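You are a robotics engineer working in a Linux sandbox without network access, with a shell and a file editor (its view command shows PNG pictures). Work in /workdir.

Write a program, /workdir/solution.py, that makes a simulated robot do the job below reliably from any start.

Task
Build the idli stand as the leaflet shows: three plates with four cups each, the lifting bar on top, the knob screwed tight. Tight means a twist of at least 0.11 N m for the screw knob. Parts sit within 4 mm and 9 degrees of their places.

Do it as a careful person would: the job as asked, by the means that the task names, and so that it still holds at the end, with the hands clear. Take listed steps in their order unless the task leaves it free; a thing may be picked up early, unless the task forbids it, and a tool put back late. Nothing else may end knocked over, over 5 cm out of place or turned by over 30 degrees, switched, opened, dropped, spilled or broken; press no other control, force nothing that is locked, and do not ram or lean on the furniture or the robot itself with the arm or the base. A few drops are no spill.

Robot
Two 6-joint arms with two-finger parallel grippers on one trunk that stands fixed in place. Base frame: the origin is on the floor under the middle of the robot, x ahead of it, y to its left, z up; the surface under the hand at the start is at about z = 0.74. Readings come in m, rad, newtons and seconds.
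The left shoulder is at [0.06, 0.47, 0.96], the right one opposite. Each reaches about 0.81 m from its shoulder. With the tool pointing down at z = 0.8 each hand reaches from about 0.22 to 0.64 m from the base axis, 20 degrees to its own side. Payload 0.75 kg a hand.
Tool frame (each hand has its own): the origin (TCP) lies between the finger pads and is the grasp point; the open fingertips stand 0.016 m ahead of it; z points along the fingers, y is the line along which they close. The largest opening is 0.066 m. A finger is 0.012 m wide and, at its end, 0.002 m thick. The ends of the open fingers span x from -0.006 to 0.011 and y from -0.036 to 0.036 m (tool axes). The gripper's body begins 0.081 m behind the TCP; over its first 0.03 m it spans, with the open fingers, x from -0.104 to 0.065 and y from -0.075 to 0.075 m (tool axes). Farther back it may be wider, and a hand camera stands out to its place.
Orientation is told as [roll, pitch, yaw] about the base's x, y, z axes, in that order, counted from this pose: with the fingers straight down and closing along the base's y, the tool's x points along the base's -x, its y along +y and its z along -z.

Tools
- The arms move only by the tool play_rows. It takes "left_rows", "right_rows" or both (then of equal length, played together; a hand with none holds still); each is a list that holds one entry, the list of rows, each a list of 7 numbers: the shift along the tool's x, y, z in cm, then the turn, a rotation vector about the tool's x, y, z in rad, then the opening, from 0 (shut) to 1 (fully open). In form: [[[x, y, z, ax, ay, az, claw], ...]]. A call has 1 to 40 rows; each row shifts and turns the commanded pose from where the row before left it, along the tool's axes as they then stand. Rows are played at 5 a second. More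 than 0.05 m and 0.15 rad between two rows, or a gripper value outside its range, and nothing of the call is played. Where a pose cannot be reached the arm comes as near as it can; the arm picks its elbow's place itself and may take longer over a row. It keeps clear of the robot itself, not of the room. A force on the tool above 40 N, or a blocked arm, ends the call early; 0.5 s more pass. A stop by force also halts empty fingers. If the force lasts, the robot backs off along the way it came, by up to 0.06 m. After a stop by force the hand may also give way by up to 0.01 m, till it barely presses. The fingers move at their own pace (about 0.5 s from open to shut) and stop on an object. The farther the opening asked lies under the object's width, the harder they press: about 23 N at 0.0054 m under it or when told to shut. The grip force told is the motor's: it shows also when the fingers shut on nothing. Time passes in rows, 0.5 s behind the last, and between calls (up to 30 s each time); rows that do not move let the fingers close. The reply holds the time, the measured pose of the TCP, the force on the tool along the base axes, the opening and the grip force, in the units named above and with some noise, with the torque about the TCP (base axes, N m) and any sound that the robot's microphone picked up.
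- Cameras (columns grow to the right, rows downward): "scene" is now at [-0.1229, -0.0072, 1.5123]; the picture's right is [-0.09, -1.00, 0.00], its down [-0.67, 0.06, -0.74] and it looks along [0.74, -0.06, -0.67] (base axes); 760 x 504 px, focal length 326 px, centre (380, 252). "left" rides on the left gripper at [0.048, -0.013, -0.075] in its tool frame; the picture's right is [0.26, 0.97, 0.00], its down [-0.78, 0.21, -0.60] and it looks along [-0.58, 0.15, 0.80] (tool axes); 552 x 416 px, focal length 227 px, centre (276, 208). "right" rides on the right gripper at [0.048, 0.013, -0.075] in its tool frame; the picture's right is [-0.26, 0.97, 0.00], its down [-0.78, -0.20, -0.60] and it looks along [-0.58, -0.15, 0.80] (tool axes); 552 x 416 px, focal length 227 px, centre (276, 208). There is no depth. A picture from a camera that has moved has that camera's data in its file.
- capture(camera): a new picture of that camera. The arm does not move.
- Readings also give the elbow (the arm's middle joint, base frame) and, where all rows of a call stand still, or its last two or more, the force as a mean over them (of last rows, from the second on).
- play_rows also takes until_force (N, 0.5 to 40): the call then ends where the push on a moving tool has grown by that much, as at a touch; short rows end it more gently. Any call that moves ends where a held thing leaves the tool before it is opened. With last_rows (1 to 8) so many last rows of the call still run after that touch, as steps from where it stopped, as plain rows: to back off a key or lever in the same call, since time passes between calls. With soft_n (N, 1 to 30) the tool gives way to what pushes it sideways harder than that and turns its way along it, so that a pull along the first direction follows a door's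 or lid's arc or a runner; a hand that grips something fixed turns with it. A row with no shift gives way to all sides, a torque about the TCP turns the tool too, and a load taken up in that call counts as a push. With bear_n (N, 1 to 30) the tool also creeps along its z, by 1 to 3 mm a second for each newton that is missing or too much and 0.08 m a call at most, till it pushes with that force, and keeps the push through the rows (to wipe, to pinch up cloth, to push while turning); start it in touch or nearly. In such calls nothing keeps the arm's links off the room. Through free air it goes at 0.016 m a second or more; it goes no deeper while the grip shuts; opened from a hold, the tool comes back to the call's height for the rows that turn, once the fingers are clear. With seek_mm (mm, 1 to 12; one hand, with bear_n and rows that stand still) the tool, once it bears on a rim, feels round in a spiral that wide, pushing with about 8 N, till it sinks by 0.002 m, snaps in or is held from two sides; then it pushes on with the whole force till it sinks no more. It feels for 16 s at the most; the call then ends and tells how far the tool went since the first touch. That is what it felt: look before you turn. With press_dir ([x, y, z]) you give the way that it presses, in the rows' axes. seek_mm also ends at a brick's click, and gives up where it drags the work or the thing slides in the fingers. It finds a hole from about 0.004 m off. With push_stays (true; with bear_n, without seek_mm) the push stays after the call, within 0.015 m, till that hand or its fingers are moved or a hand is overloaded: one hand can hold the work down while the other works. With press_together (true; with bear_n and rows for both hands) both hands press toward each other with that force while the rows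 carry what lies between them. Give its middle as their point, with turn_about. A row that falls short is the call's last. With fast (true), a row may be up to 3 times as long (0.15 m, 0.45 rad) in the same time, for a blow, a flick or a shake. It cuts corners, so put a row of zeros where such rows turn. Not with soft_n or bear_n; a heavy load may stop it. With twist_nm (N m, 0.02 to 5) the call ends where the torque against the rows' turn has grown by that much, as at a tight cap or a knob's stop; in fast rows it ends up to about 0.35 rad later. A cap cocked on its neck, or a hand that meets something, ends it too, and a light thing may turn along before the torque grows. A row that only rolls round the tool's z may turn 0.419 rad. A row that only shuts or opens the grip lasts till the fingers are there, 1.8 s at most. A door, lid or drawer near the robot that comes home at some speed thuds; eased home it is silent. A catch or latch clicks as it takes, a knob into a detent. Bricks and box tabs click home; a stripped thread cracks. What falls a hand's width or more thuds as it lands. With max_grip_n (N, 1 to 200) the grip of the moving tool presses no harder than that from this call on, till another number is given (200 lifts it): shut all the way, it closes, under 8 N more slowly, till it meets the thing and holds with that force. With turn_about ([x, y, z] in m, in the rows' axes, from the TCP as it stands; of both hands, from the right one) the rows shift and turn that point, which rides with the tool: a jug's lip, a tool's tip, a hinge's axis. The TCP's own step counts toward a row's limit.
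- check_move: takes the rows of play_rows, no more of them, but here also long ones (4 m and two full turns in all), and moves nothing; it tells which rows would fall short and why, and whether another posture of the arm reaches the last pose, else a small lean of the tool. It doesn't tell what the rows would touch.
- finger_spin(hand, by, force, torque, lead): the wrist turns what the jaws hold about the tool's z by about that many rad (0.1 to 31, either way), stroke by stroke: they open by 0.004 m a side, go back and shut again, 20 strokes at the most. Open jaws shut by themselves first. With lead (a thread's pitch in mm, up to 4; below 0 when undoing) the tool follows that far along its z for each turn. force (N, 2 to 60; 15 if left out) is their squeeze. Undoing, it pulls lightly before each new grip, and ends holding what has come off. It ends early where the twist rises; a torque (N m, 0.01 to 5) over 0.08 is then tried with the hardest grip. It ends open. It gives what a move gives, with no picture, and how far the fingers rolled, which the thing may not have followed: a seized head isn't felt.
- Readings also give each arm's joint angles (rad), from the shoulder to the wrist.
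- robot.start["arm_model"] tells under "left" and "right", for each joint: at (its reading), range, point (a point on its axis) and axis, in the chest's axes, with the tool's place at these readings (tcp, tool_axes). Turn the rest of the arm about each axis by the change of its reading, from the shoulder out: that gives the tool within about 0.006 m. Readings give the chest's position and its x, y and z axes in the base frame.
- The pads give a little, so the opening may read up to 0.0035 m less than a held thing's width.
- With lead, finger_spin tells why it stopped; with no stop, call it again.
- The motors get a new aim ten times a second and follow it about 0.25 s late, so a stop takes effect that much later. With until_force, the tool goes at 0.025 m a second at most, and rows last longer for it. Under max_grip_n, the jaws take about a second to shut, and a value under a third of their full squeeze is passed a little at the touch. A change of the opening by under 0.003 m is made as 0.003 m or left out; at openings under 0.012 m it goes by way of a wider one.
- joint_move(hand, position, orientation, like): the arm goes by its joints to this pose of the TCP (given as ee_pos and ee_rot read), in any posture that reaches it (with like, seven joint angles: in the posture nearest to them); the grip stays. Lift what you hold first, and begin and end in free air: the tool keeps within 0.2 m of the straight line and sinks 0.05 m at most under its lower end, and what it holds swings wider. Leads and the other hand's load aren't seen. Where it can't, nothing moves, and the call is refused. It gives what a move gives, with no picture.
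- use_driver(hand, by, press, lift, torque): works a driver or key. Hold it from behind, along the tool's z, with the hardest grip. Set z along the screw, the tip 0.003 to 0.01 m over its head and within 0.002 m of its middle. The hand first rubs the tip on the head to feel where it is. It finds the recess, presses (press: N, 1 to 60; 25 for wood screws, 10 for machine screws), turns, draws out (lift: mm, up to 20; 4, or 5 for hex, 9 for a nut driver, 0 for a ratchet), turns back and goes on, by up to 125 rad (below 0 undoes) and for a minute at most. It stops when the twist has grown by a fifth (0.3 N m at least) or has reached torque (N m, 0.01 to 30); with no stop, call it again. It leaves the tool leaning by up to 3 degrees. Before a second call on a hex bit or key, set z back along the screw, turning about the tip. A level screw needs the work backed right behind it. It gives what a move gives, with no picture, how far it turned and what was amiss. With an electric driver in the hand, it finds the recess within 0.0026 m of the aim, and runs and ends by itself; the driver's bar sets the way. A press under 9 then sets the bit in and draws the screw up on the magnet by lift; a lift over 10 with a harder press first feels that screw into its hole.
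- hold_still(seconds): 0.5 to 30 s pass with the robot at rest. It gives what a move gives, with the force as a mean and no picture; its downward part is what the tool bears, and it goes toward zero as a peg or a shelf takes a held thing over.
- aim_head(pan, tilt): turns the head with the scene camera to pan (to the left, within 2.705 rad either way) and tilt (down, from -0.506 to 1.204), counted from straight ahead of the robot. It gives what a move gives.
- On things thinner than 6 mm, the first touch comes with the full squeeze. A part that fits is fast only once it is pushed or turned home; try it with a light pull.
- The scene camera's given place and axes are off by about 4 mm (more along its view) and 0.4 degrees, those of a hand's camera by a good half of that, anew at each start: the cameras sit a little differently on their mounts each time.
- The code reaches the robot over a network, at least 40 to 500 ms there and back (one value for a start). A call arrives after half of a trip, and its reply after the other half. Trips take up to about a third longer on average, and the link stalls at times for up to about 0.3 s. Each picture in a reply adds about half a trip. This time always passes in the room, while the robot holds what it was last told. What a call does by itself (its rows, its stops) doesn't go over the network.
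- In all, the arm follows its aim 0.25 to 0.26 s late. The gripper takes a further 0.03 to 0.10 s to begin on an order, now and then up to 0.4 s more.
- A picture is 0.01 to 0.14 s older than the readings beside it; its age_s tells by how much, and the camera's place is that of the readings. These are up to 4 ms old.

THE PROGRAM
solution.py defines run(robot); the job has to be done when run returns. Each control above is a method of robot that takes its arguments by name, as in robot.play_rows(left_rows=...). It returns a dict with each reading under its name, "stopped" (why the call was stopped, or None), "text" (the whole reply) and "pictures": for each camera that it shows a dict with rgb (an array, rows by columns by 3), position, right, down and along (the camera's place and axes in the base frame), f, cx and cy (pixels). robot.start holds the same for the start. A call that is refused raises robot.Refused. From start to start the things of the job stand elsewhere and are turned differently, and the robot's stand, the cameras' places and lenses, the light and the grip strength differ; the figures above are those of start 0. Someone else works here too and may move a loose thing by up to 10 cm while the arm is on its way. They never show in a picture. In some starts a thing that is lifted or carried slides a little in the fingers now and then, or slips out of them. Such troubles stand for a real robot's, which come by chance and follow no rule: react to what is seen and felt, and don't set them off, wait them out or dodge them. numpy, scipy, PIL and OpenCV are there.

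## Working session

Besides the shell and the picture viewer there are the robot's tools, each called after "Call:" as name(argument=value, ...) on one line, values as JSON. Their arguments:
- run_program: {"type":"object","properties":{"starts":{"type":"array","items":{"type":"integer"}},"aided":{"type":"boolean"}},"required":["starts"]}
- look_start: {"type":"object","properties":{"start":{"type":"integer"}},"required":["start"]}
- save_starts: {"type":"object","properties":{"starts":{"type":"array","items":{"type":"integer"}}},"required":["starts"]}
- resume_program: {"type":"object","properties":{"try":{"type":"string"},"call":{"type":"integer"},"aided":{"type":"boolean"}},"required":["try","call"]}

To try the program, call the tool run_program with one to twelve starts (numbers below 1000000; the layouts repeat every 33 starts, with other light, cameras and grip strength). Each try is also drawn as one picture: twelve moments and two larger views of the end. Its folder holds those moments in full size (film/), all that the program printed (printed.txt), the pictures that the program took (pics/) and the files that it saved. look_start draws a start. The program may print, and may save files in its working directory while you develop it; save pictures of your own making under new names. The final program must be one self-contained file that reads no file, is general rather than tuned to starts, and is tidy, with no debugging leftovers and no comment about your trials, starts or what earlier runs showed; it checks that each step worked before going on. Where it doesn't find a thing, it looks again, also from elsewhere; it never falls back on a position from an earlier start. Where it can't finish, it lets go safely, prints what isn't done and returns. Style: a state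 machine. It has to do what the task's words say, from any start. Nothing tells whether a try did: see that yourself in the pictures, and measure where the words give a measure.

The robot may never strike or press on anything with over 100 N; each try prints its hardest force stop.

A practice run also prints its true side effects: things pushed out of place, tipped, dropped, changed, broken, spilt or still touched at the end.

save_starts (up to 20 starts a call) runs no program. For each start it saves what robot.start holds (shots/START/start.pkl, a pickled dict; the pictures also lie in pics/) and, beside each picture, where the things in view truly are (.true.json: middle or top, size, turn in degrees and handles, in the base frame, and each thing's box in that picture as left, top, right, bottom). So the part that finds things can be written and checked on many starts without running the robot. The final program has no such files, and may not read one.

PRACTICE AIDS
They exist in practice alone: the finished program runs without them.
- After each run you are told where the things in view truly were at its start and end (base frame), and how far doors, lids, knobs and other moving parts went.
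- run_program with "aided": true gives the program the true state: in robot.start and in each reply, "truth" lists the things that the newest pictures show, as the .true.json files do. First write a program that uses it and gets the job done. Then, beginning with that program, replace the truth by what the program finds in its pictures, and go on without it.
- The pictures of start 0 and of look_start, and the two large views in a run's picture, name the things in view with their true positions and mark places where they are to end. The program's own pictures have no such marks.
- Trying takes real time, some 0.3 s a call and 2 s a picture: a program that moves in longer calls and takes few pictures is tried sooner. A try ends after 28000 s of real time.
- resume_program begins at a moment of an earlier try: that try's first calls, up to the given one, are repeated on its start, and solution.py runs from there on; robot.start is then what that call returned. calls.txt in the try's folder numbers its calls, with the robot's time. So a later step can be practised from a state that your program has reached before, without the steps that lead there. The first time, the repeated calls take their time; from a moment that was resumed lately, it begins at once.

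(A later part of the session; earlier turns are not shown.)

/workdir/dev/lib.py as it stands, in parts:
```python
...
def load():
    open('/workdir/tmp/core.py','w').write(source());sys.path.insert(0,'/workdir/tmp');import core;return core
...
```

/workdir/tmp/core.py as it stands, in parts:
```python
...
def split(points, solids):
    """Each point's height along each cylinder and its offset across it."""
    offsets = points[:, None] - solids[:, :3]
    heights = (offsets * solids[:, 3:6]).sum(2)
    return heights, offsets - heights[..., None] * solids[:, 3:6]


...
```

Call:
run_program(starts=[32,103,105,107,109,110,112,113,117,120,122,126])

```text
start 32: the program ran to its end; ended at 1187 s after 458 calls; force stops 0; side effects: none; picture: runs/034_start32/film.png
truly, at the start (base frame, m): idli stand middle [0.541, -0.059, 0.841], turned -90.0 degrees; idli plate middle [0.678, 0.376, 0.774], turned 180.0 degrees; idli cup middle [0.417, -0.198, 0.765], turned -90.0 degrees; idli cup middle [0.368, -0.446, 0.756], turned -143.0 degrees; idli cup middle [0.478, -0.292, 0.765], turned 8.0 degrees; idli cup middle [0.497, -0.198, 0.765], turned -90.0 degrees; idli plate middle [0.623, 0.154, 0.774], turned -79.0 degrees; idli cup middle [0.571, -0.287, 0.765], turned 164.0 degrees; idli cup middle [0.464, -0.429, 0.761], turned 172.0 degrees; idli cup middle [0.396, -0.318, 0.765], turned -119.0 degrees; idli cup middle [0.538, -0.449, 0.756], turned -179.0 degrees; idli plate middle [0.43, 0.38, 0.774], turned -158.0 degrees; idli cup middle [0.577, -0.362, 0.765], turned -90.0 degrees; idli cup middle [0.731, -0.177, 0.756], turned -173.0 degrees; idli cup middle [0.742, -0.3, 0.756], turned 169.0 degrees; idli cup middle [0.7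, -0.444, 0.756], turned 121.0 degrees
truly, at the end (base frame, m): idli stand middle [0.405, -0.055, 0.841], turned -43.0 degrees; idli plate middle [0.405, -0.055, 0.891], turned 134.0 degrees; idli cup middle [0.407, -0.102, 0.818], turned -144.0 degrees; idli cup middle [0.358, -0.055, 0.768], turned 38.0 degrees; idli plate middle [0.405, -0.055, 0.791], turned -134.0 degrees; idli cup middle [0.359, -0.057, 0.818], turned -132.0 degrees; idli cup middle [0.407, -0.101, 0.768], turned -100.0 degrees; idli cup middle [0.406, -0.007, 0.868], turned -131.0 degrees; idli plate middle [0.405, -0.055, 0.841], turned 137.0 degrees; idli cup middle [0.453, -0.051, 0.818], turned -71.0 degrees; idli cup middle [0.731, -0.177, 0.756], turned -173.0 degrees; idli cup middle [0.455, -0.055, 0.868], turned -176.0 degrees; idli cup middle [0.357, -0.053, 0.868], turned 167.0 degrees; lifting bar middle [0.492, 0.155, 0.755], turned -90.0 degrees; screw knob middle [0.404, 0.239, 0.762], turned -169.0 degrees
choose: no way to bring a cup to its place
choose: no way to bring a cup to its place
choose: no way to bring a cup to its place
choose: no way to bring a cup to its place
choose: no way to bring a cup to its place
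choose: no way to bring a cup to its place
choose: no way to bring a cup to its place
choose: no way to bring a cup to its place
choose: no way to bring a cup to its place
choose: no way to bring a cup to its place
choose: no way to bring a cup to its place
choose: no way to bring a cup to its place
choose: no way to bring a cup to its place
choose: no way to bring a cup to its place
choose: no way to bring a cup to its place
choose: no way to bring a cup to its place
choose: no way to bring a cup to its place
choose: no way to bring a cup to its place
choose: no way to bring a cup to its place
choose: no way to bring a cup to its place
choose: no way to bring a cup to its place
choose: no way to bring a cup to its place
choose: no way to bring a cup to its place
choose: no way to bring a cup to its place
choose: no way to bring a cup to its place
choose: no way to bring a cup to its place
Not done: step 7 (cup), step 8 (bar), step 9 (knob), screwing the knob tight

start 103: the program ran to its end; ended at 1127 s after 444 calls; force stops 0; side effects: none; picture: runs/034_start103/film.png
truly, at the start (base frame, m): idli stand middle [0.417, 0.012, 0.841], turned 171.0 degrees; idli plate middle [0.567, 0.402, 0.774], turned 99.0 degrees; idli cup middle [0.308, -0.151, 0.765], turned -89.0 degrees; idli cup middle [0.28, -0.236, 0.765], turned -163.0 degrees; idli cup middle [0.484, -0.23, 0.765], turned -176.0 degrees; idli cup middle [0.388, -0.15, 0.765], turned -89.0 degrees; idli plate middle [0.523, 0.204, 0.774], turned -79.0 degrees; idli cup middle [0.376, -0.313, 0.765], turned 168.0 degrees; idli cup middle [0.469, -0.404, 0.756], turned 79.0 degrees; idli cup middle [0.468, -0.149, 0.765], turned -89.0 degrees; idli cup middle [0.352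, -0.407, 0.756], turned -14.0 degrees; idli plate middle [0.351, 0.376, 0.774], turned -68.0 degrees; idli cup middle [0.47, -0.313, 0.765], turned -89.0 degrees; idli cup middle [0.586, -0.144, 0.765], turned 170.0 degrees; idli cup middle [0.615, -0.221, 0.756], turned 102.0 degrees; idli cup middle [0.706, -0.299, 0.756], turned -169.0 degrees
truly, at the end (base frame, m): idli stand middle [0.332, -0.01, 0.841], turned 146.0 degrees; idli plate middle [0.332, -0.01, 0.891], turned 58.0 degrees; idli cup middle [0.288, -0.022, 0.768], turned -160.0 degrees; idli plate middle [0.332, -0.01, 0.791], turned -120.0 degrees; idli cup middle [0.343, -0.057, 0.868], turned 111.0 degrees; idli cup middle [0.345, -0.056, 0.768], turned -65.0 degrees; idli cup middle [0.323, 0.036, 0.868], turned 61.0 degrees; idli plate middle [0.332, -0.01, 0.841], turned -122.0 degrees; idli cup middle [0.286, -0.022, 0.818], turned -44.0 degrees; idli cup middle [0.38, 0.001, 0.868], turned 130.0 degrees; idli cup middle [0.287, -0.02, 0.868], turned -100.0 degrees; lifting bar middle [0.332, -0.01, 0.922], turned 146.0 degrees; screw knob middle [0.332, -0.01, 0.941], turned 175.0 degrees; green chopping board middle [0.437, 0.29, 0.744], turned -90.0 degrees; blue chopping board middle [0.429, -0.232, 0.744], turned -89.0 degrees
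carry: the right arm was stopped on its way
The stand is built and the knob is tight.

start 105: the program ran to its end; ended at 1124 s after 469 calls; force stops 0; side effects: none; picture: runs/034_start105/film.png
truly, at the start (base frame, m): idli stand middle [0.577, -0.035, 0.841], turned 7.0 degrees; idli plate middle [0.656, 0.416, 0.773], turned 6.0 degrees; idli cup middle [0.386, -0.204, 0.765], turned 161.0 degrees; idli cup middle [0.393, -0.283, 0.765], turned -75.0 degrees; idli cup middle [0.378, -0.439, 0.756], turned -33.0 degrees; idli cup middle [0.497, -0.198, 0.765], turned -90.0 degrees; idli plate middle [0.623, 0.154, 0.774], turned -79.0 degrees; idli cup middle [0.512, -0.335, 0.765], turned 5.0 degrees; idli cup middle [0.501, -0.448, 0.756], turned 121.0 degrees; idli cup middle [0.586, -0.452, 0.756], turned -164.0 degrees; idli cup middle [0.574, -0.244, 0.765], turned -147.0 degrees; idli plate middle [0.461, 0.354, 0.774], turned 169.0 degrees; idli cup middle [0.577, -0.362, 0.765], turned -90.0 degrees; idli cup middle [0.613, -0.161, 0.765], turned -15.0 degrees; idli cup middle [0.757, -0.299, 0.756], turned -155.0 degrees; idli cup middle [0.669, -0.358, 0.765], turned -117.0 degrees
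truly, at the end (base frame, m): idli stand middle [0.406, -0.061, 0.841], turned -41.0 degrees; idli plate middle [0.406, -0.061, 0.891], turned -41.0 degrees; idli cup middle [0.407, -0.108, 0.768], turned -69.0 degrees; idli cup middle [0.408, -0.108, 0.818], turned -29.0 degrees; idli cup middle [0.405, -0.013, 0.768], turned -88.0 degrees; idli plate middle [0.406, -0.061, 0.791], turned -133.0 degrees; idli cup middle [0.455, -0.057, 0.868], turned -161.0 degrees; idli cup middle [0.36, -0.064, 0.868], turned -102.0 degrees; idli cup middle [0.403, -0.013, 0.818], turned -115.0 degrees; idli plate middle [0.406, -0.061, 0.841], turned 138.0 degrees; idli cup middle [0.358, -0.065, 0.818], turned -46.0 degrees; idli cup middle [0.358, -0.063, 0.768], turned -9.0 degrees; idli cup middle [0.409, -0.107, 0.868], turned -107.0 degrees; idli cup middle [0.402, -0.011, 0.868], turned -68.0 degrees; lifting bar middle [0.406, -0.061, 0.922], turned 139.0 degrees; screw knob middle [0.406, -0.061, 0.941], turned 5.0 degrees
fetch: the fingers have closed to 16 mm on the bar
carry: the bar is not held as it was
The stand is built and the knob is tight.

start 107: the program ran to its end; ended at 1254 s after 457 calls; force stops 0; side effects: none; picture: runs/034_start107/film.png
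truly, at the start (base frame, m): idli stand middle [0.432, 0.006, 0.841], turned -92.0 degrees; idli plate middle [0.529, 0.362, 0.774], turned -95.0 degrees; idli cup middle [0.462, -0.305, 0.765], turned -5.0 degrees; idli cup middle [0.317, -0.23, 0.765], turned -90.0 degrees; idli cup middle [0.294, -0.321, 0.765], turned 33.0 degrees; idli cup middle [0.397, -0.148, 0.765], turned -90.0 degrees; idli plate middle [0.515, 0.19, 0.774], turned -84.0 degrees; idli cup middle [0.397, -0.23, 0.765], turned -90.0 degrees; idli cup middle [0.397, -0.312, 0.765], turned -90.0 degrees; idli cup middle [0.477, -0.148, 0.765], turned -90.0 degrees; idli cup middle [0.477, -0.23, 0.765], turned -90.0 degrees; idli plate middle [0.358, 0.376, 0.774], turned -73.0 degrees; idli cup middle [0.345, -0.407, 0.756], turned 149.0 degrees; idli cup middle [0.565, -0.055, 0.756], turned -145.0 degrees; idli cup middle [0.57, -0.25, 0.765], turned 139.0 degrees; idli cup middle [0.571, -0.391, 0.756], turned -6.0 degrees
truly, at the end (base frame, m): idli stand middle [0.342, -0.005, 0.841], turned -123.0 degrees; idli plate middle [0.342, -0.005, 0.891], turned -122.0 degrees; idli cup middle [0.295, -0.012, 0.818], turned 35.0 degrees; idli cup middle [0.35, -0.053, 0.768], turned -93.0 degrees; idli cup middle [0.295, -0.014, 0.868], turned 166.0 degrees; idli plate middle [0.342, -0.005, 0.791], turned -125.0 degrees; idli plate middle [0.342, -0.005, 0.841], turned -125.0 degrees; idli cup middle [0.331, 0.041, 0.868], turned 145.0 degrees; idli cup middle [0.295, -0.013, 0.768], turned -136.0 degrees; idli cup middle [0.39, 0.006, 0.868], turned -174.0 degrees; idli cup middle [0.352, -0.051, 0.868], turned 37.0 degrees; lifting bar middle [0.342, -0.005, 0.922], turned -120.0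 degrees; screw knob middle [0.342, -0.005, 0.941], turned 15.0 degrees; green chopping board middle [0.437, 0.283, 0.744], turned -95.0 degrees; blue chopping board middle [0.437, -0.23, 0.744], turned -90.0 degrees
fetch: the right arm was stopped on its way
fetch: the left arm was stopped on its way
The stand is built and the knob is tight.

start 109: the program ran to its end; ended at 1486 s after 577 calls; force stops 0; side effects: none; picture: runs/034_start109/film.png
truly, at the start (base frame, m): idli stand middle [0.532, -0.032, 0.841], turned -89.0 degrees; idli plate middle [0.645, 0.387, 0.774], turned -68.0 degrees; idli cup middle [0.377, -0.21, 0.765], turned 177.0 degrees; idli cup middle [0.367, -0.28, 0.765], turned -90.0 degrees; idli cup middle [0.45, -0.353, 0.765], turned 27.0 degrees; idli cup middle [0.447, -0.198, 0.765], turned -90.0 degrees; idli plate middle [0.607, 0.178, 0.774], turned 77.0 degrees; idli cup middle [0.543, -0.252, 0.765], turned 33.0 degrees; idli cup middle [0.349, -0.446, 0.756], turned -108.0 degrees; idli cup middle [0.337, -0.356, 0.765], turned 77.0 degrees; idli cup middle [0.525, -0.446, 0.756], turned -145.0 degrees; idli plate middle [0.437, 0.403, 0.774], turned -84.0 degrees; idli cup middle [0.439, -0.456, 0.756], turned -98.0 degrees; idli cup middle [0.607, -0.164, 0.765], turned 114.0 degrees; idli cup middle [0.671, -0.286, 0.756], turned -127.0 degrees; idli cup middle [0.731, -0.384, 0.756], turned -143.0 degrees
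truly, at the end (base frame, m): idli stand middle [0.387, -0.057, 0.841], turned -128.0 degrees; idli plate middle [0.387, -0.057, 0.891], turned -32.0 degrees; idli cup middle [0.397, -0.102, 0.768], turned -81.0 degrees; idli cup middle [0.378, -0.01, 0.818], turned 86.0 degrees; idli cup middle [0.378, -0.009, 0.768], turned -66.0 degrees; idli plate middle [0.387, -0.056, 0.791], turned 57.0 degrees; idli cup middle [0.432, -0.046, 0.868], turned -21.0 degrees; idli cup middle [0.396, -0.102, 0.818], turned 94.0 degrees; idli cup middle [0.397, -0.103, 0.868], turned -102.0 degrees; idli plate middle [0.387, -0.057, 0.841], turned -124.0 degrees; idli cup middle [0.377, -0.01, 0.868], turned -27.0 degrees; idli cup middle [0.342, -0.066, 0.768], turned 113.0 degrees; idli cup middle [0.342, -0.065, 0.818], turned -104.0 degrees; idli cup middle [0.341, -0.067, 0.868], turned -100.0 degrees; lifting bar middle [0.387, -0.057, 0.922], turned 145.0 degrees; screw knob middle [0.387, -0.057, 0.941], turned 49.0 degrees
carry: the stand is not where it was
The stand is built and the knob is tight.

start 110: the program ran to its end; ended at 1241 s after 509 calls; force stops 0; side effects: none; picture: runs/034_start110/film.png
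truly, at the start (base frame, m): idli stand middle [0.412, 0.013, 0.841], turned -103.0 degrees; idli plate middle [0.523, 0.376, 0.774], turned -90.0 degrees; idli cup middle [0.317, -0.148, 0.765], turned -90.0 degrees; idli cup middle [0.366, -0.387, 0.756], turned 58.0 degrees; idli cup middle [0.278, -0.33, 0.765], turned 16.0 degrees; idli cup middle [0.397, -0.148, 0.765], turned -90.0 degrees; idli plate middle [0.523, 0.204, 0.774], turned -79.0 degrees; idli cup middle [0.404, -0.267, 0.765], turned -119.0 degrees; idli cup middle [0.446, -0.408, 0.756], turned -148.0 degrees; idli cup middle [0.477, -0.148, 0.765], turned -90.0 degrees; idli cup middle [0.477, -0.23, 0.765], turned -90.0 degrees; idli plate middle [0.325, 0.358, 0.774], turned 100.0 degrees; idli cup middle [0.293, -0.233, 0.765], turned -150.0 degrees; idli cup middle [0.587, -0.129, 0.765], turned 171.0 degrees; idli cup middle [0.624, -0.216, 0.761], turned -49.0 degrees; idli cup middle [0.588, -0.382, 0.761], turned -160.0 degrees
truly, at the end (base frame, m): idli stand middle [0.338, -0.016, 0.841], turned -121.0 degrees; idli plate middle [0.338, -0.016, 0.891], turned -127.0 degrees; idli cup middle [0.331, 0.032, 0.868], turned 66.0 degrees; idli plate middle [0.338, -0.016, 0.791], turned -121.0 degrees; idli cup middle [0.386, -0.011, 0.868], turned -66.0 degrees; idli cup middle [0.291, -0.028, 0.768], turned -178.0 degrees; idli plate middle [0.338, -0.016, 0.841], turned 55.0 degrees; idli cup middle [0.349, -0.062, 0.768], turned -151.0 degrees; idli cup middle [0.292, -0.024, 0.818], turned -178.0 degrees; idli cup middle [0.343, -0.063, 0.868], turned 27.0 degrees; idli cup middle [0.291, -0.023, 0.868], turned -73.0 degrees; lifting bar middle [0.338, -0.016, 0.922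], turned -122.0 degrees; screw knob middle [0.338, -0.016, 0.941], turned -1.0 degrees; green chopping board middle [0.437, 0.29, 0.744], turned -90.0 degrees; blue chopping board middle [0.437, -0.23, 0.744], turned -90.0 degrees
carry: the stand is not where it was
fetch: the right arm was stopped on its way
fetch: the cup is not where it was
fetch: the cup has shifted
fetch: the cup is not where it was
fetch: the cup has shifted
fetch: the cup has shifted
The stand is built and the knob is tight.

start 112: the program ran to its end; ended at 1552 s after 569 calls; force stops 0; side effects: idli cup0 on the floor; picture: runs/034_start112/film.png
truly, at the start (base frame, m): idli stand middle [0.464, -0.054, 0.841], turned -95.0 degrees; idli plate middle [0.627, 0.39, 0.774], turned 19.0 degrees; idli cup middle [0.346, -0.278, 0.765], turned 81.0 degrees; idli cup middle [0.556, -0.282, 0.765], turned 102.0 degrees; idli cup middle [0.344, -0.38, 0.765], turned -126.0 degrees; idli cup middle [0.447, -0.198, 0.765], turned -90.0 degrees; idli plate middle [0.573, 0.154, 0.774], turned -79.0 degrees; idli cup middle [0.54, -0.45, 0.756], turned -87.0 degrees; idli cup middle [0.447, -0.376, 0.765], turned -87.0 degrees; idli cup middle [0.527, -0.198, 0.765], turned -90.0 degrees; idli cup middle [0.481, -0.268, 0.765], turned 178.0 degrees; idli plate middle [0.369, 0.366, 0.774], turned -82.0 degrees; idli cup middle [0.426, -0.457, 0.756], turned 165.0 degrees; idli cup middle [0.662, -0.172, 0.761], turned 164.0 degrees; idli cup middle [0.709, -0.26, 0.756], turned -39.0 degrees; idli cup middle [0.67, -0.388, 0.761], turned 75.0 degrees
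truly, at the end (base frame, m): idli stand middle [0.388, -0.036, 0.841], turned -131.0 degrees; idli plate middle [0.388, -0.037, 0.891], turned -40.0 degrees; idli cup middle [0.393, -0.083, 0.768], turned 141.0 degrees; idli cup middle [0.34, -0.041, 0.818], turned -44.0 degrees; idli plate middle [0.388, -0.037, 0.791], turned -129.0 degrees; idli cup middle [0.436, -0.034, 0.868], turned -20.0 degrees; idli cup middle [0.34, -0.043, 0.768], turned -146.0 degrees; idli plate middle [0.388, -0.036, 0.841], turned -131.0 degrees; idli cup middle [0.384, 0.013, 0.868], turned 142.0 degrees; idli cup middle [0.385, 0.013, 0.818], turned -148.0 degrees; idli cup middle [0.391, -0.082, 0.818], turned 14.0 degrees; idli cup middle [0.34, -0.041, 0.868], turned 59.0 degrees; lifting bar middle [0.442, 0.155, 0.755], turned -90.0 degrees; screw knob middle [0.325, 0.174, 0.762], turned -36.0 degrees; blue chopping board middle [0.487, -0.28, 0.744], turned -90.0 degrees; green chopping board middle [0.487, 0.24, 0.744], turned -90.0 degrees
fetch: the left arm was stopped on its way
carry: the right arm was stopped on its way
fetch: the right arm was stopped on its way
Not done: step 7 (cup), step 8 (bar), step 9 (knob), screwing the knob tight

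start 113: the program ran to its end; ended at 1524 s after 531 calls; force stops 0; side effects: idli cup3 on the floor; picture: runs/034_start113/film.png
truly, at the start (base frame, m): idli stand middle [0.493, -0.038, 0.841], turned 179.0 degrees; idli plate middle [0.534, 0.32, 0.774], turned -94.0 degrees; idli cup middle [0.309, -0.453, 0.756], turned -57.0 degrees; idli cup middle [0.472, -0.435, 0.756], turned -96.0 degrees; idli cup middle [0.317, -0.362, 0.765], turned -90.0 degrees; idli cup middle [0.397, -0.198, 0.765], turned -90.0 degrees; idli plate middle [0.522, 0.149, 0.774], turned -83.0 degrees; idli cup middle [0.479, -0.267, 0.765], turned -158.0 degrees; idli cup middle [0.395, -0.45, 0.756], turned -26.0 degrees; idli cup middle [0.319, -0.197, 0.765], turned 30.0 degrees; idli cup middle [0.319, -0.289, 0.765], turned 23.0 degrees; idli plate middle [0.364, 0.383, 0.774], turned 89.0 degrees; idli cup middle [0.477, -0.362, 0.765], turned -90.0 degrees; idli cup middle [0.624, -0.11, 0.756], turned 119.0 degrees; idli cup middle [0.613, -0.271, 0.76], turned 161.0 degrees; idli cup middle [0.549, -0.456, 0.756], turned -43.0 degrees
truly, at the end (base frame, m): idli stand middle [0.351, -0.046, 0.841], turned 147.0 degrees; idli plate middle [0.351, -0.046, 0.841], turned -124.0 degrees; idli cup middle [0.361, -0.091, 0.868], turned -134.0 degrees; idli cup middle [0.305, -0.055, 0.818], turned -31.0 degrees; idli plate middle [0.352, -0.046, 0.791], turned -121.0 degrees; idli cup middle [0.362, -0.092, 0.768], turned -126.0 degrees; idli cup middle [0.399, -0.036, 0.868], turned 61.0 degrees; idli cup middle [0.341, 0.001, 0.768], turned 69.0 degrees; idli plate middle [0.351, -0.046, 0.891], turned 58.0 degrees; idli cup middle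 [0.341, 0.001, 0.818], turned -30.0 degrees; idli cup middle [0.306, -0.058, 0.768], turned 90.0 degrees; idli cup middle [0.361, -0.091, 0.818], turned -124.0 degrees; idli cup middle [0.341, 0.0, 0.868], turned 20.0 degrees; lifting bar middle [0.384, 0.17, 0.755], turned -108.0 degrees; screw knob middle [0.291, 0.182, 0.762], turned -7.0 degrees; blue chopping board middle [0.437, -0.28, 0.744], turned -90.0 degrees
fetch: the cup is not where it was
carry: the right arm was stopped on its way
carry: the cup is not held as it was
fetch: the right arm was stopped on its way
Not done: step 7 (cup), step 8 (bar), step 9 (knob), screwing the knob tight

start 117: the program ran to its end; ended at 1212 s after 468 calls; force stops 0; side effects: none; picture: runs/034_start117/film.png
truly, at the start (base frame, m): idli stand middle [0.501, 0.008, 0.841], turned -90.0 degrees; idli plate middle [0.678, 0.436, 0.774], turned -28.0 degrees; idli cup middle [0.417, -0.148, 0.765], turned -90.0 degrees; idli cup middle [0.409, -0.266, 0.765], turned -1.0 degrees; idli cup middle [0.373, -0.37, 0.76], turned -136.0 degrees; idli cup middle [0.515, -0.154, 0.765], turned 104.0 degrees; idli plate middle [0.623, 0.204, 0.774], turned -79.0 degrees; idli cup middle [0.481, -0.227, 0.765], turned 107.0 degrees; idli cup middle [0.497, -0.312, 0.765], turned -90.0 degrees; idli cup middle [0.564, -0.241, 0.765], turned 180.0 degrees; idli cup middle [0.497, -0.402, 0.756], turned -176.0 degrees; idli plate middle [0.417, 0.44, 0.774], turned -91.0 degrees; idli cup middle [0.605, -0.397, 0.756], turned 103.0 degrees; idli cup middle [0.69, -0.113, 0.765], turned -90.0 degrees; idli cup middle [0.642, -0.226, 0.765], turned 113.0 degrees; idli cup middle [0.68, -0.305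, 0.765], turned -79.0 degrees
truly, at the end (base frame, m): idli stand middle [0.385, -0.025, 0.841], turned -127.0 degrees; idli plate middle [0.385, -0.025, 0.891], turned -125.0 degrees; idli cup middle [0.339, -0.036, 0.768], turned 25.0 degrees; idli cup middle [0.433, -0.016, 0.868], turned -104.0 degrees; idli cup middle [0.376, 0.022, 0.768], turned 114.0 degrees; idli plate middle [0.385, -0.025, 0.791], turned -123.0 degrees; idli cup middle [0.395, -0.07, 0.768], turned 118.0 degrees; idli cup middle [0.339, -0.035, 0.818], turned -138.0 degrees; idli cup middle [0.377, 0.021, 0.868], turned -141.0 degrees; idli plate middle [0.386, -0.024, 0.841], turned -122.0 degrees; idli cup middle [0.339, -0.033, 0.868], turned 159.0 degrees; idli cup middle [0.395, -0.071, 0.818], turned -29.0 degrees; idli cup middle [0.377, 0.022, 0.818], turned 125.0 degrees; idli cup middle [0.393, -0.07, 0.868], turned -49.0 degrees; lifting bar middle [0.386, -0.025, 0.922], turned -124.0 degrees; screw knob middle [0.385, -0.025, 0.941], turned -28.0 degrees
fetch: the cup is not where it was
fetch: the fingers have closed to 1 mm on the cup
The stand is built and the knob is tight.

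start 120: the program ran to its end; ended at 1168 s after 493 calls; force stops 0; side effects: none; picture: runs/034_start120/film.png
truly, at the start (base frame, m): idli stand middle [0.429, -0.046, 0.841], turned 117.0 degrees; idli plate middle [0.657, 0.354, 0.774], turned 94.0 degrees; idli cup middle [0.367, -0.198, 0.765], turned -90.0 degrees; idli cup middle [0.328, -0.281, 0.765], turned 7.0 degrees; idli cup middle [0.367, -0.362, 0.765], turned -90.0 degrees; idli cup middle [0.447, -0.198, 0.765], turned -90.0 degrees; idli plate middle [0.6, 0.149, 0.774], turned -175.0 degrees; idli cup middle [0.441, -0.272, 0.765], turned -51.0 degrees; idli cup middle [0.502, -0.442, 0.756], turned -100.0 degrees; idli cup middle [0.527, -0.198, 0.765], turned -90.0 degrees; idli cup middle [0.389, -0.45, 0.756], turned -21.0 degrees; idli plate middle [0.401, 0.326, 0.774], turned -68.0 degrees; idli cup middle [0.487, -0.357, 0.765], turned 106.0 degrees; idli cup middle [0.66, -0.142, 0.756], turned -101.0 degrees; idli cup middle [0.687, -0.282, 0.756], turned 61.0 degrees; idli cup middle [0.743, -0.369, 0.756], turned -162.0 degrees
truly, at the end (base frame, m): idli stand middle [0.382, -0.057, 0.841], turned 137.0 degrees; idli plate middle [0.382, -0.058, 0.891], turned 48.0 degrees; idli cup middle [0.379, -0.008, 0.768], turned -74.0 degrees; idli cup middle [0.38, -0.01, 0.818], turned 47.0 degrees; idli cup middle [0.335, -0.061, 0.818], turned -37.0 degrees; idli plate middle [0.382, -0.057, 0.791], turned 139.0 degrees; idli cup middle [0.384, -0.105, 0.768], turned -155.0 degrees; idli cup middle [0.335, -0.061, 0.868], turned -34.0 degrees; idli cup middle [0.336, -0.061, 0.768], turned -70.0 degrees; idli cup middle [0.43, -0.056, 0.868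], turned 57.0 degrees; idli plate middle [0.382, -0.058, 0.841], turned -132.0 degrees; idli cup middle [0.384, -0.104, 0.818], turned 133.0 degrees; idli cup middle [0.378, -0.01, 0.868], turned 92.0 degrees; idli cup middle [0.385, -0.105, 0.868], turned -100.0 degrees; lifting bar middle [0.382, -0.058, 0.922], turned -43.0 degrees; screw knob middle [0.382, -0.057, 0.941], turned -82.0 degrees
fetch: the right arm was stopped on its way
fetch: the left arm was stopped on its way
carry: the knob is not held as it was
The stand is built and the knob is tight.

start 122: the program ran to its end; ended at 1286 s after 462 calls; force stops 0; side effects: none; picture: runs/034_start122/film.png
truly, at the start (base frame, m): idli stand middle [0.485, -0.052, 0.841], turned 6.0 degrees; idli plate middle [0.623, 0.326, 0.774], turned -90.0 degrees; idli cup middle [0.411, -0.19, 0.765], turned -92.0 degrees; idli cup middle [0.409, -0.272, 0.765], turned -92.0 degrees; idli cup middle [0.407, -0.354, 0.765], turned -92.0 degrees; idli cup middle [0.489, -0.267, 0.765], turned -166.0 degrees; idli plate middle [0.623, 0.154, 0.774], turned -79.0 degrees; idli cup middle [0.392, -0.455, 0.756], turned 41.0 degrees; idli cup middle [0.533, -0.444, 0.756], turned 65.0 degrees; idli cup middle [0.571, -0.195, 0.765], turned -92.0 degrees; idli cup middle [0.569, -0.277, 0.765], turned -92.0 degrees; idli plate middle [0.451, 0.326, 0.774], turned -68.0 degrees; idli cup middle [0.513, -0.357, 0.765], turned 86.0 degrees; idli cup middle [0.67, -0.172, 0.765], turned -30.0 degrees; idli cup middle [0.681, -0.261, 0.765], turned 116.0 degrees; idli cup middle [0.674, -0.362, 0.765], turned 52.0 degrees
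truly, at the end (base frame, m): idli stand middle [0.389, -0.052, 0.841], turned 47.0 degrees; idli plate middle [0.389, -0.052, 0.891], turned -131.0 degrees; idli cup middle [0.393, -0.099, 0.768], turned -140.0 degrees; idli plate middle [0.389, -0.052, 0.791], turned -130.0 degrees; idli cup middle [0.437, -0.05, 0.868], turned 122.0 degrees; idli cup middle [0.339, -0.055, 0.868], turned 129.0 degrees; idli cup middle [0.34, -0.055, 0.768], turned -73.0 degrees; idli plate middle [0.389, -0.052, 0.841], turned -39.0 degrees; idli cup middle [0.394, -0.098, 0.818], turned 124.0 degrees; idli cup middle [0.342, -0.058, 0.818], turned -28.0 degrees; idli cup middle [0.386, -0.004, 0.868], turned 149.0 degrees; idli cup middle [0.391, -0.099, 0.868], turned 88.0 degrees; lifting bar middle [0.388, -0.053, 0.922], turned -42.0 degrees; screw knob middle [0.389, -0.052, 0.941], turned 48.0 degrees
carry: the stand is not where it was
The stand is built and the knob is tight.

start 126: the program ran to its end; ended at 1204 s after 467 calls; force stops 0; side effects: none; picture: runs/034_start126/film.png
truly, at the start (base frame, m): idli stand middle [0.566, 0.001, 0.841], turned -88.0 degrees; idli plate middle [0.613, 0.374, 0.774], turned -90.0 degrees; idli cup middle [0.357, -0.176, 0.761], turned 110.0 degrees; idli cup middle [0.417, -0.23, 0.765], turned -90.0 degrees; idli cup middle [0.448, -0.405, 0.756], turned 113.0 degrees; idli cup middle [0.497, -0.148, 0.765], turned -90.0 degrees; idli plate middle [0.613, 0.202, 0.774], turned -79.0 degrees; idli cup middle [0.507, -0.291, 0.765], turned -143.0 degrees; idli cup middle [0.41, -0.311, 0.765], turned -165.0 degrees; idli cup middle [0.577, -0.148, 0.765], turned -90.0 degrees; idli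 cup middle [0.593, -0.241, 0.765], turned 54.0 degrees; idli plate middle [0.405, 0.444, 0.774], turned 98.0 degrees; idli cup middle [0.535, -0.405, 0.756], turned -62.0 degrees; idli cup middle [0.696, -0.12, 0.765], turned -107.0 degrees; idli cup middle [0.723, -0.216, 0.761], turned -90.0 degrees; idli cup middle [0.614, -0.35, 0.765], turned 167.0 degrees
truly, at the end (base frame, m): idli stand middle [0.388, -0.026, 0.841], turned -41.0 degrees; idli plate middle [0.389, -0.026, 0.841], turned -132.0 degrees; idli cup middle [0.391, -0.072, 0.768], turned -88.0 degrees; idli cup middle [0.386, 0.022, 0.868], turned 118.0 degrees; idli plate middle [0.388, -0.026, 0.791], turned -131.0 degrees; idli cup middle [0.341, -0.029, 0.768], turned -80.0 degrees; idli cup middle [0.341, -0.028, 0.818], turned 86.0 degrees; idli plate middle [0.388, -0.027, 0.891], turned 48.0 degrees; idli cup middle [0.341, -0.029, 0.868], turned -10.0 degrees; idli cup middle [0.39, -0.073, 0.818], turned -45.0 degrees; idli cup middle [0.391, -0.075, 0.868], turned -29.0 degrees; idli cup middle [0.436, -0.024, 0.868], turned -140.0 degrees; lifting bar middle [0.388, -0.027, 0.922], turned -132.0 degrees; screw knob middle [0.388, -0.026, 0.941], turned -43.0 degrees
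The stand is built and the knob is tight.
```

```bash
cd /workdir; ls runs/034_start112 runs/034_start112/film; ls runs/034_start112/pics | wc -l; head -c 900 runs/034_start112/calls.txt; echo; grep -n -i "left the\|thud\|stopp\|slip" runs/034_start112/calls.txt | cut -c1-250 | head; grep -n -i "left the\|thud\|stopp\|slip" runs/034_start113/calls.txt | cut -c1-250 | head
```

```text
runs/034_start112:
calls.txt
film
film.png
pics
printed.txt
solution.py

runs/034_start112/film:
00_0s.png
01_56s.png
02_101s.png
03_182s.png
04_278s.png
05_440s.png
06_669s.png
07_757s.png
08_901s.png
09_1079s.png
10_1277s.png
11_1552s.png
420
1 1.1 s play_rows
2 4.0 s joint_move
3 5.3 s joint_move
4 6.6 s aim_head
5 6.8 s capture
6 18.6 s play_rows
7 18.9 s capture
8 22.5 s play_rows
9 22.7 s capture
10 28.9 s play_rows
11 29.1 s capture
12 31.6 s play_rows
13 31.9 s capture
14 35.3 s play_rows
15 35.5 s capture
16 39.8 s play_rows
17 42.7 s play_rows
18 42.9 s capture
19 48.9 s play_rows
20 49.1 s capture
21 56.1 s play_rows
22 56.3 s capture
23 62.3 s play_rows
24 62.5 s capture
25 69.2 s play_rows
26 69.3 s capture
27 75.1 s play_rows
28 75.3 s capture
29 79.7 s play_rows
30 79.9 s capture
31 81.5 s capture
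32 85.9 s play_rows
33 86.1 s capture
34 89.9 s play_rows
35 90.1 s capture
36 93.5 s play_rows
37 93.7 s capture
38 96.6 s play_rows
39 96.7 s capture
40 101.3 s play_rows
41 101.5 s capture
42 111.3 s play_rows
43 111.5 s capture
44 116.8 s play_rows
45 117.0 s capture
46 122.4 s play_rows
47 122.6 s capture
48 127.0 
```

View /workdir/runs/034_start32/film.png

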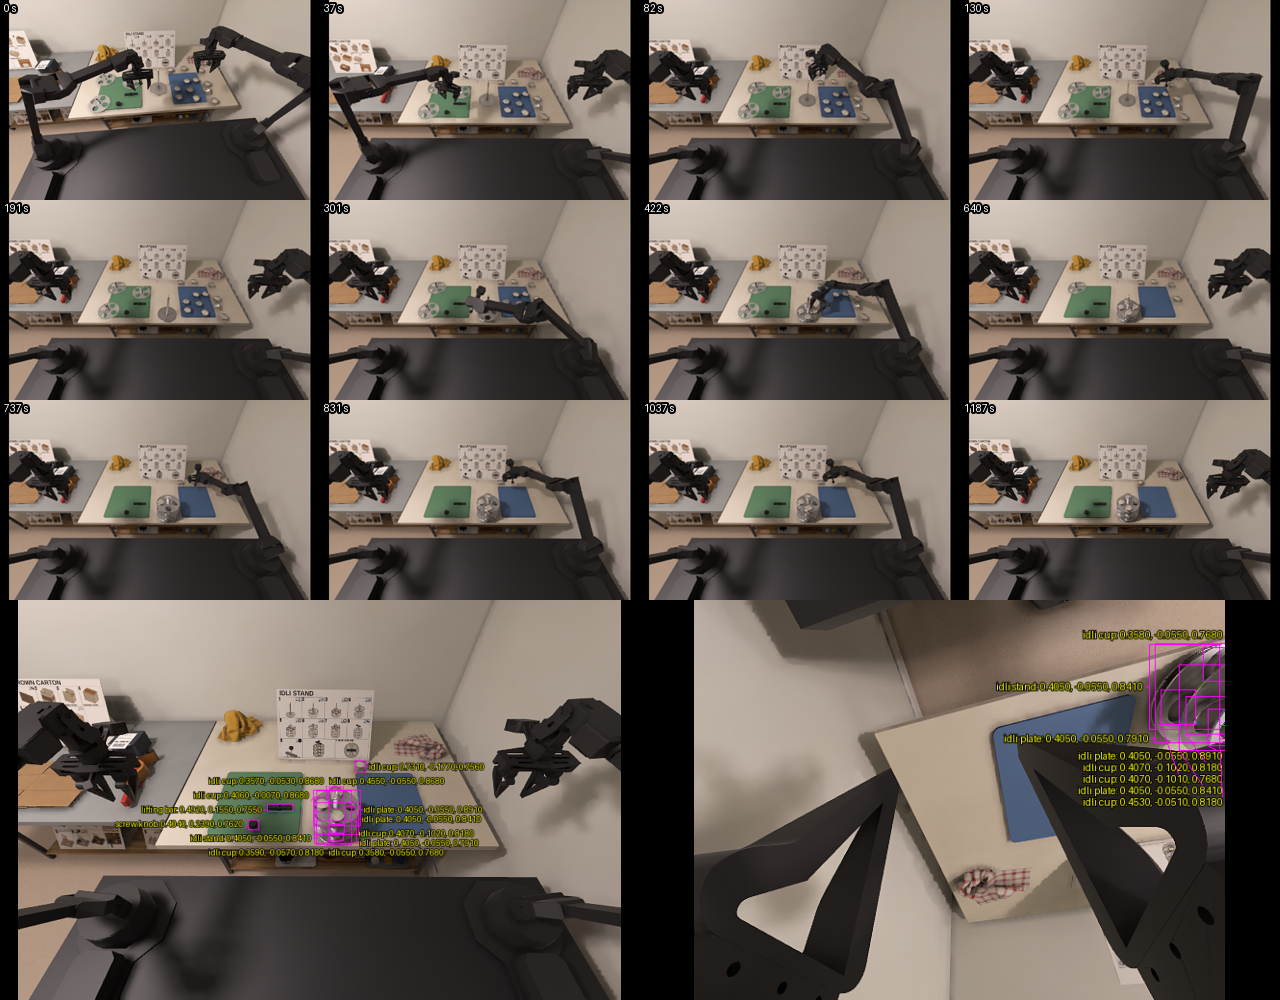

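View /workdir/runs/034_start112/film.png

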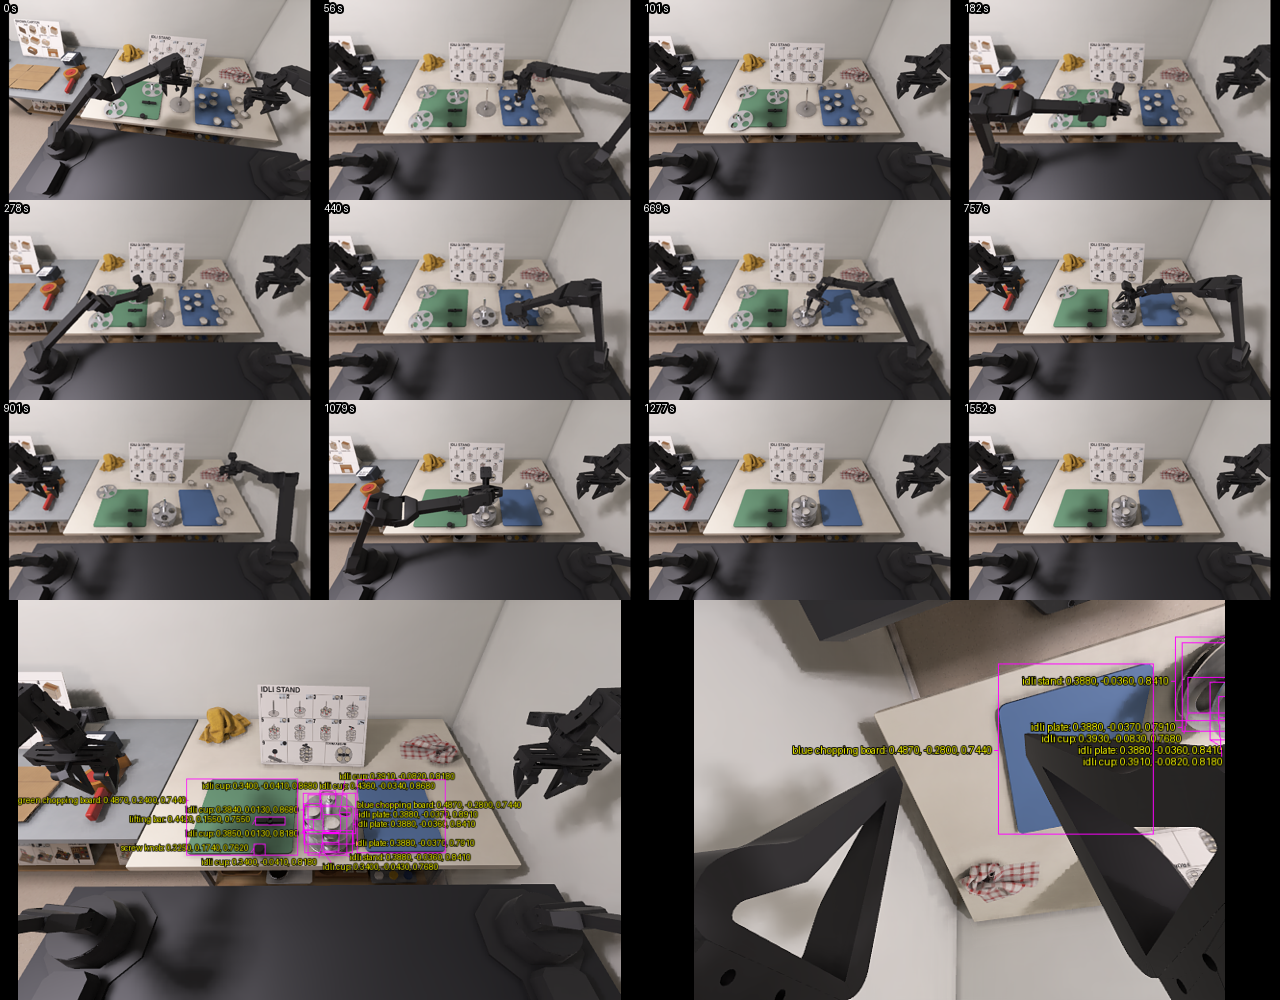

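```bash
cd /workdir && cat > tmp/camtrack.py <<'E'
import sys,glob,json,os,numpy as np
d='/workdir/runs/'+sys.argv[1];a,b=int(sys.argv[2]),int(sys.argv[3])
fs=sorted(glob.glob(d+'/pics/*.json'),key=lambda f:int(os.path.basename(f).split('_')[0]))
calls=[l.split() for l in open(d+'/calls.txt')];caps=[c for c in calls if c[3]=='capture']
fs=[f for f in fs if not os.path.basename(f).startswith('000') and 'true' not in f]
for c,f in zip(caps,fs):
    if a<=int(c[0])<=b:
        j=json.load(open(f));p=np.array(j['position']);al=np.array(j['along']);print(c[0],c[1],os.path.basename(f)[:-5],p.round(2),(p+al*(.76-p[2])/al[2]).round(2)[:2],end=' | ')
E
ls runs/034_start112/pics | head -8; cat runs/034_start112/pics/005_*.json | head -c 600; echo; python tmp/camtrack.py 034_start112 90 330
```

```text
000_left.json
000_left.png
000_right.json
000_right.png
000_scene.json
000_scene.png
006_scene.json
006_scene.png

92 256.8 118_left [0.24 0.02 0.96] [ 1.71 -0.41] | 94 264.6 121_left [0.39 0.12 0.95] [ 0.48 -0.8 ] | 96 273.2 123_left [0.48 0.05 0.86] [3.22 3.05] | 104 290.9 132_left [0.49 0.2  0.98] [0.72 0.13] | 106 298.1 135_left [0.51 0.27 0.85] [ 0.92 -0.48] | 110 305.9 139_left [0.53 0.23 0.87] [ 1.   -0.64] | 112 313.4 141_left [0.42 0.05 1.01] [-0.33 -1.97] | 113 313.9 142_scene [-0.13  0.    1.5 ] [0.53 0.  ] | 123 342.4 153_left [0.44 0.08 0.87] [ 0.1  -0.76] | 126 353.8 157_right [ 0.36 -0.1   0.87] [ 0.69 -0.47] | 131 363.8 162_right [ 0.39 -0.12  0.87] [ 0.7  -0.47] | 133 374.7 165_right [0.31 0.06 0.86] [ 0.68 -0.18] | 139 384.8 171_right [0.28 0.08 0.87] [ 0.7  -0.18] | 142 399.5 175_right [ 0.55 -0.32  0.87] [0.49 0.07] | 148 410.7 181_right [ 0.54 -0.29  0.87] [0.48 0.1 ] | 150 414.4 183_right [ 0.47 -0.11  0.86] [0.32 0.19] | 155 423.1 189_right [ 0.49 -0.13  0.87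] [0.32 0.2 ] | 158 434.4 192_right [ 0.31 -0.16  0.88] [ 0.44 -0.57] | 162 442.8 197_right [ 0.32 -0.19  0.87] [ 0.45 -0.6 ] | 168 457.8 203_right [ 0.26 -0.3   0.98] [ 0.47 -0.2 ] | 170 465.4 206_right [ 0.35 -0.38  0.95] [ 0.38 -0.1 ] | 172 475.6 208_right [ 0.2  -0.2   0.96] [ 0.5  -0.33] | 174 482.6 210_scene [-0.13  0.    1.5 ] [0.53 0.  ] | 176 492.0 212_right [ 0.26 -0.32  1.  ] [ 0.49 -0.21] | 178 497.7 214_right [ 0.4  -0.3   0.99] [ 0.64 -0.24] | 180 503.2 216_right [ 0.54 -0.29  1.  ] [ 0.79 -0.26] | 182 510.0 219_right [ 0.24 -0.44  1.  ] [ 0.49 -0.45] | 184 514.6 221_right [ 0.39 -0.44  1.  ] [ 0.63 -0.47] | 186 520.1 223_right [ 0.51 -0.4   0.95] [ 0.72 -0.41] | 188 524.5 225_right [ 0.54 -0.43  0.99] [ 0.79 -0.47] | 190 529.5 227_right [ 0.62 -0.48  0.89] [ 1.02 -0.55] | 192 532.1 229_right [ 0.62 -0.47  0.89] [ 0.98 -0.55] | 194 537.6 232_right [ 0.28 -0.17  1.  ] [ 0.48 -0.  ] | 196 543.2 234_right [ 0.42 -0.16  0.99] [ 0.64 -0.03] | 198 548.7 236_right [ 0.48 -0.19  0.93] [0.93 0.02] | 201 558.3 239_left [0.29 0.17 0.99] [0.47 0.  ] | 203 563.5 241_left [0.42 0.14 0.99] [0.64 0.03] | 205 568.7 244_left [0.48 0.18 0.93] [ 0.92 -0.03] | 207 573.6 246_left [0.27 0.31 0.99] [0.5  0.21] | 209 579.0 248_left [0.4  0.29 0.99] [0.65 0.23] | 211 584.3 250_left [0.55 0.28 0.99] [0.8  0.25] | 213 591.1 252_left [0.25 0.44 0.99] [0.5  0.45] | 215 595.5 254_left [0.4  0.43 0.99] [0.65 0.46] | 217 601.1 257_left [0.55 0.42 0.99] [0.8  0.46] | 220 612.2 260_right [ 0.42 -0.15  0.87] [ 0.65 -0.58] | 224 620.5 264_right [ 0.44 -0.18  0.87] [ 0.67 -0.61] | 226 629.1 266_right [0.26 0.01 0.86] [ 0.67 -0.22] | 233 641.1 274_right [0.23 0.02 0.87] [ 0.66 -0.23] | 236 653.8 277_right [ 0.57 -0.4   0.87] [ 0.54 -0.02] | 240 661.9 281_right [ 0.56 -0.37  0.87] [0.53 0.02] | 242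 666.1 283_right [ 0.45 -0.15  0.86] [0.21 0.11] | 247 675.1 289_right [ 0.48 -0.16  0.87] [0.22 0.11] | 250 688.5 292_left [0.31 0.24 0.84] [-2.05 -4.37] | 254 696.4 296_left [0.33 0.27 0.87] [-2.84 -5.83] | 256 705.5 299_left [ 0.29 -0.07  1.01] [-4.   -1.46] | 257 706.1 300_scene [-0.13  0.    1.5 ] [0.53 0.  ] | 265 723.9 308_left [ 0.26 -0.08  0.92] [-3.16 -1.37] | 268 735.9 311_right [ 0.58 -0.26  0.87] [ 0.86 -0.03] | 272 743.9 316_right [ 0.6  -0.23  0.86] [ 0.87 -0.  ] | 274 757.0 318_right [ 0.37 -0.08  0.89] [ 19.41 251.58] | 275 757.5 319_scene [-0.13  0.    1.5 ] [0.53 0.  ] | 280 767.8 324_right [ 0.38 -0.12  0.89] [ 1.49 17.8 ] | 282 774.9 326_right [ 0.46 -0.5   0.87] [ 0.41 -0.12] | 286 783.1 330_right [ 0.45 -0.46  0.87] [ 0.4  -0.09] | 288 788.3 332_right [ 0.47 -0.11  0.91] [0.26 0.35] | 294 798.4 339_right [ 0.49 -0.14  0.92] [0.25 0.37] | 297 810.3 342_right [ 0.32 -0.26  0.87] [ 0.4 -0.7] | 305 829.5 350_right [ 0.27 -0.31  0.98] [ 0.48 -0.2 ] | 307 837.8 352_right [ 0.35 -0.39  0.95] [ 0.38 -0.11] | 309 848.2 355_right [ 0.21 -0.2   0.96] [ 0.5  -0.33] | 311 854.9 357_scene [-0.13  0.    1.5 ] [0.53 0.  ] | 313 864.7 359_right [ 0.26 -0.32  1.  ] [ 0.49 -0.21] | 315 869.7 361_right [ 0.4  -0.3   0.99] [ 0.64 -0.24] | 317 875.1 363_right [ 0.54 -0.29  0.99] [ 0.79 -0.26] | 319 881.2 365_right [ 0.24 -0.44  1.  ] [ 0.49 -0.46] | 321 886.4 367_right [ 0.39 -0.44  0.99] [ 0.64 -0.46] | 323 891.9 369_right [ 0.51 -0.4   0.96] [ 0.72 -0.41] | 325 896.2 371_right [ 0.54 -0.43  0.99] [ 0.79 -0.47] | 327 901.0 374_right [ 0.62 -0.48  0.89] [ 1.   -0.55] | 329 903.9 376_right [ 0.62 -0.48  0.89] [ 1.01 -0.56] | cat: 'runs/034_start112/pics/005_*.json': No such file or directory
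```

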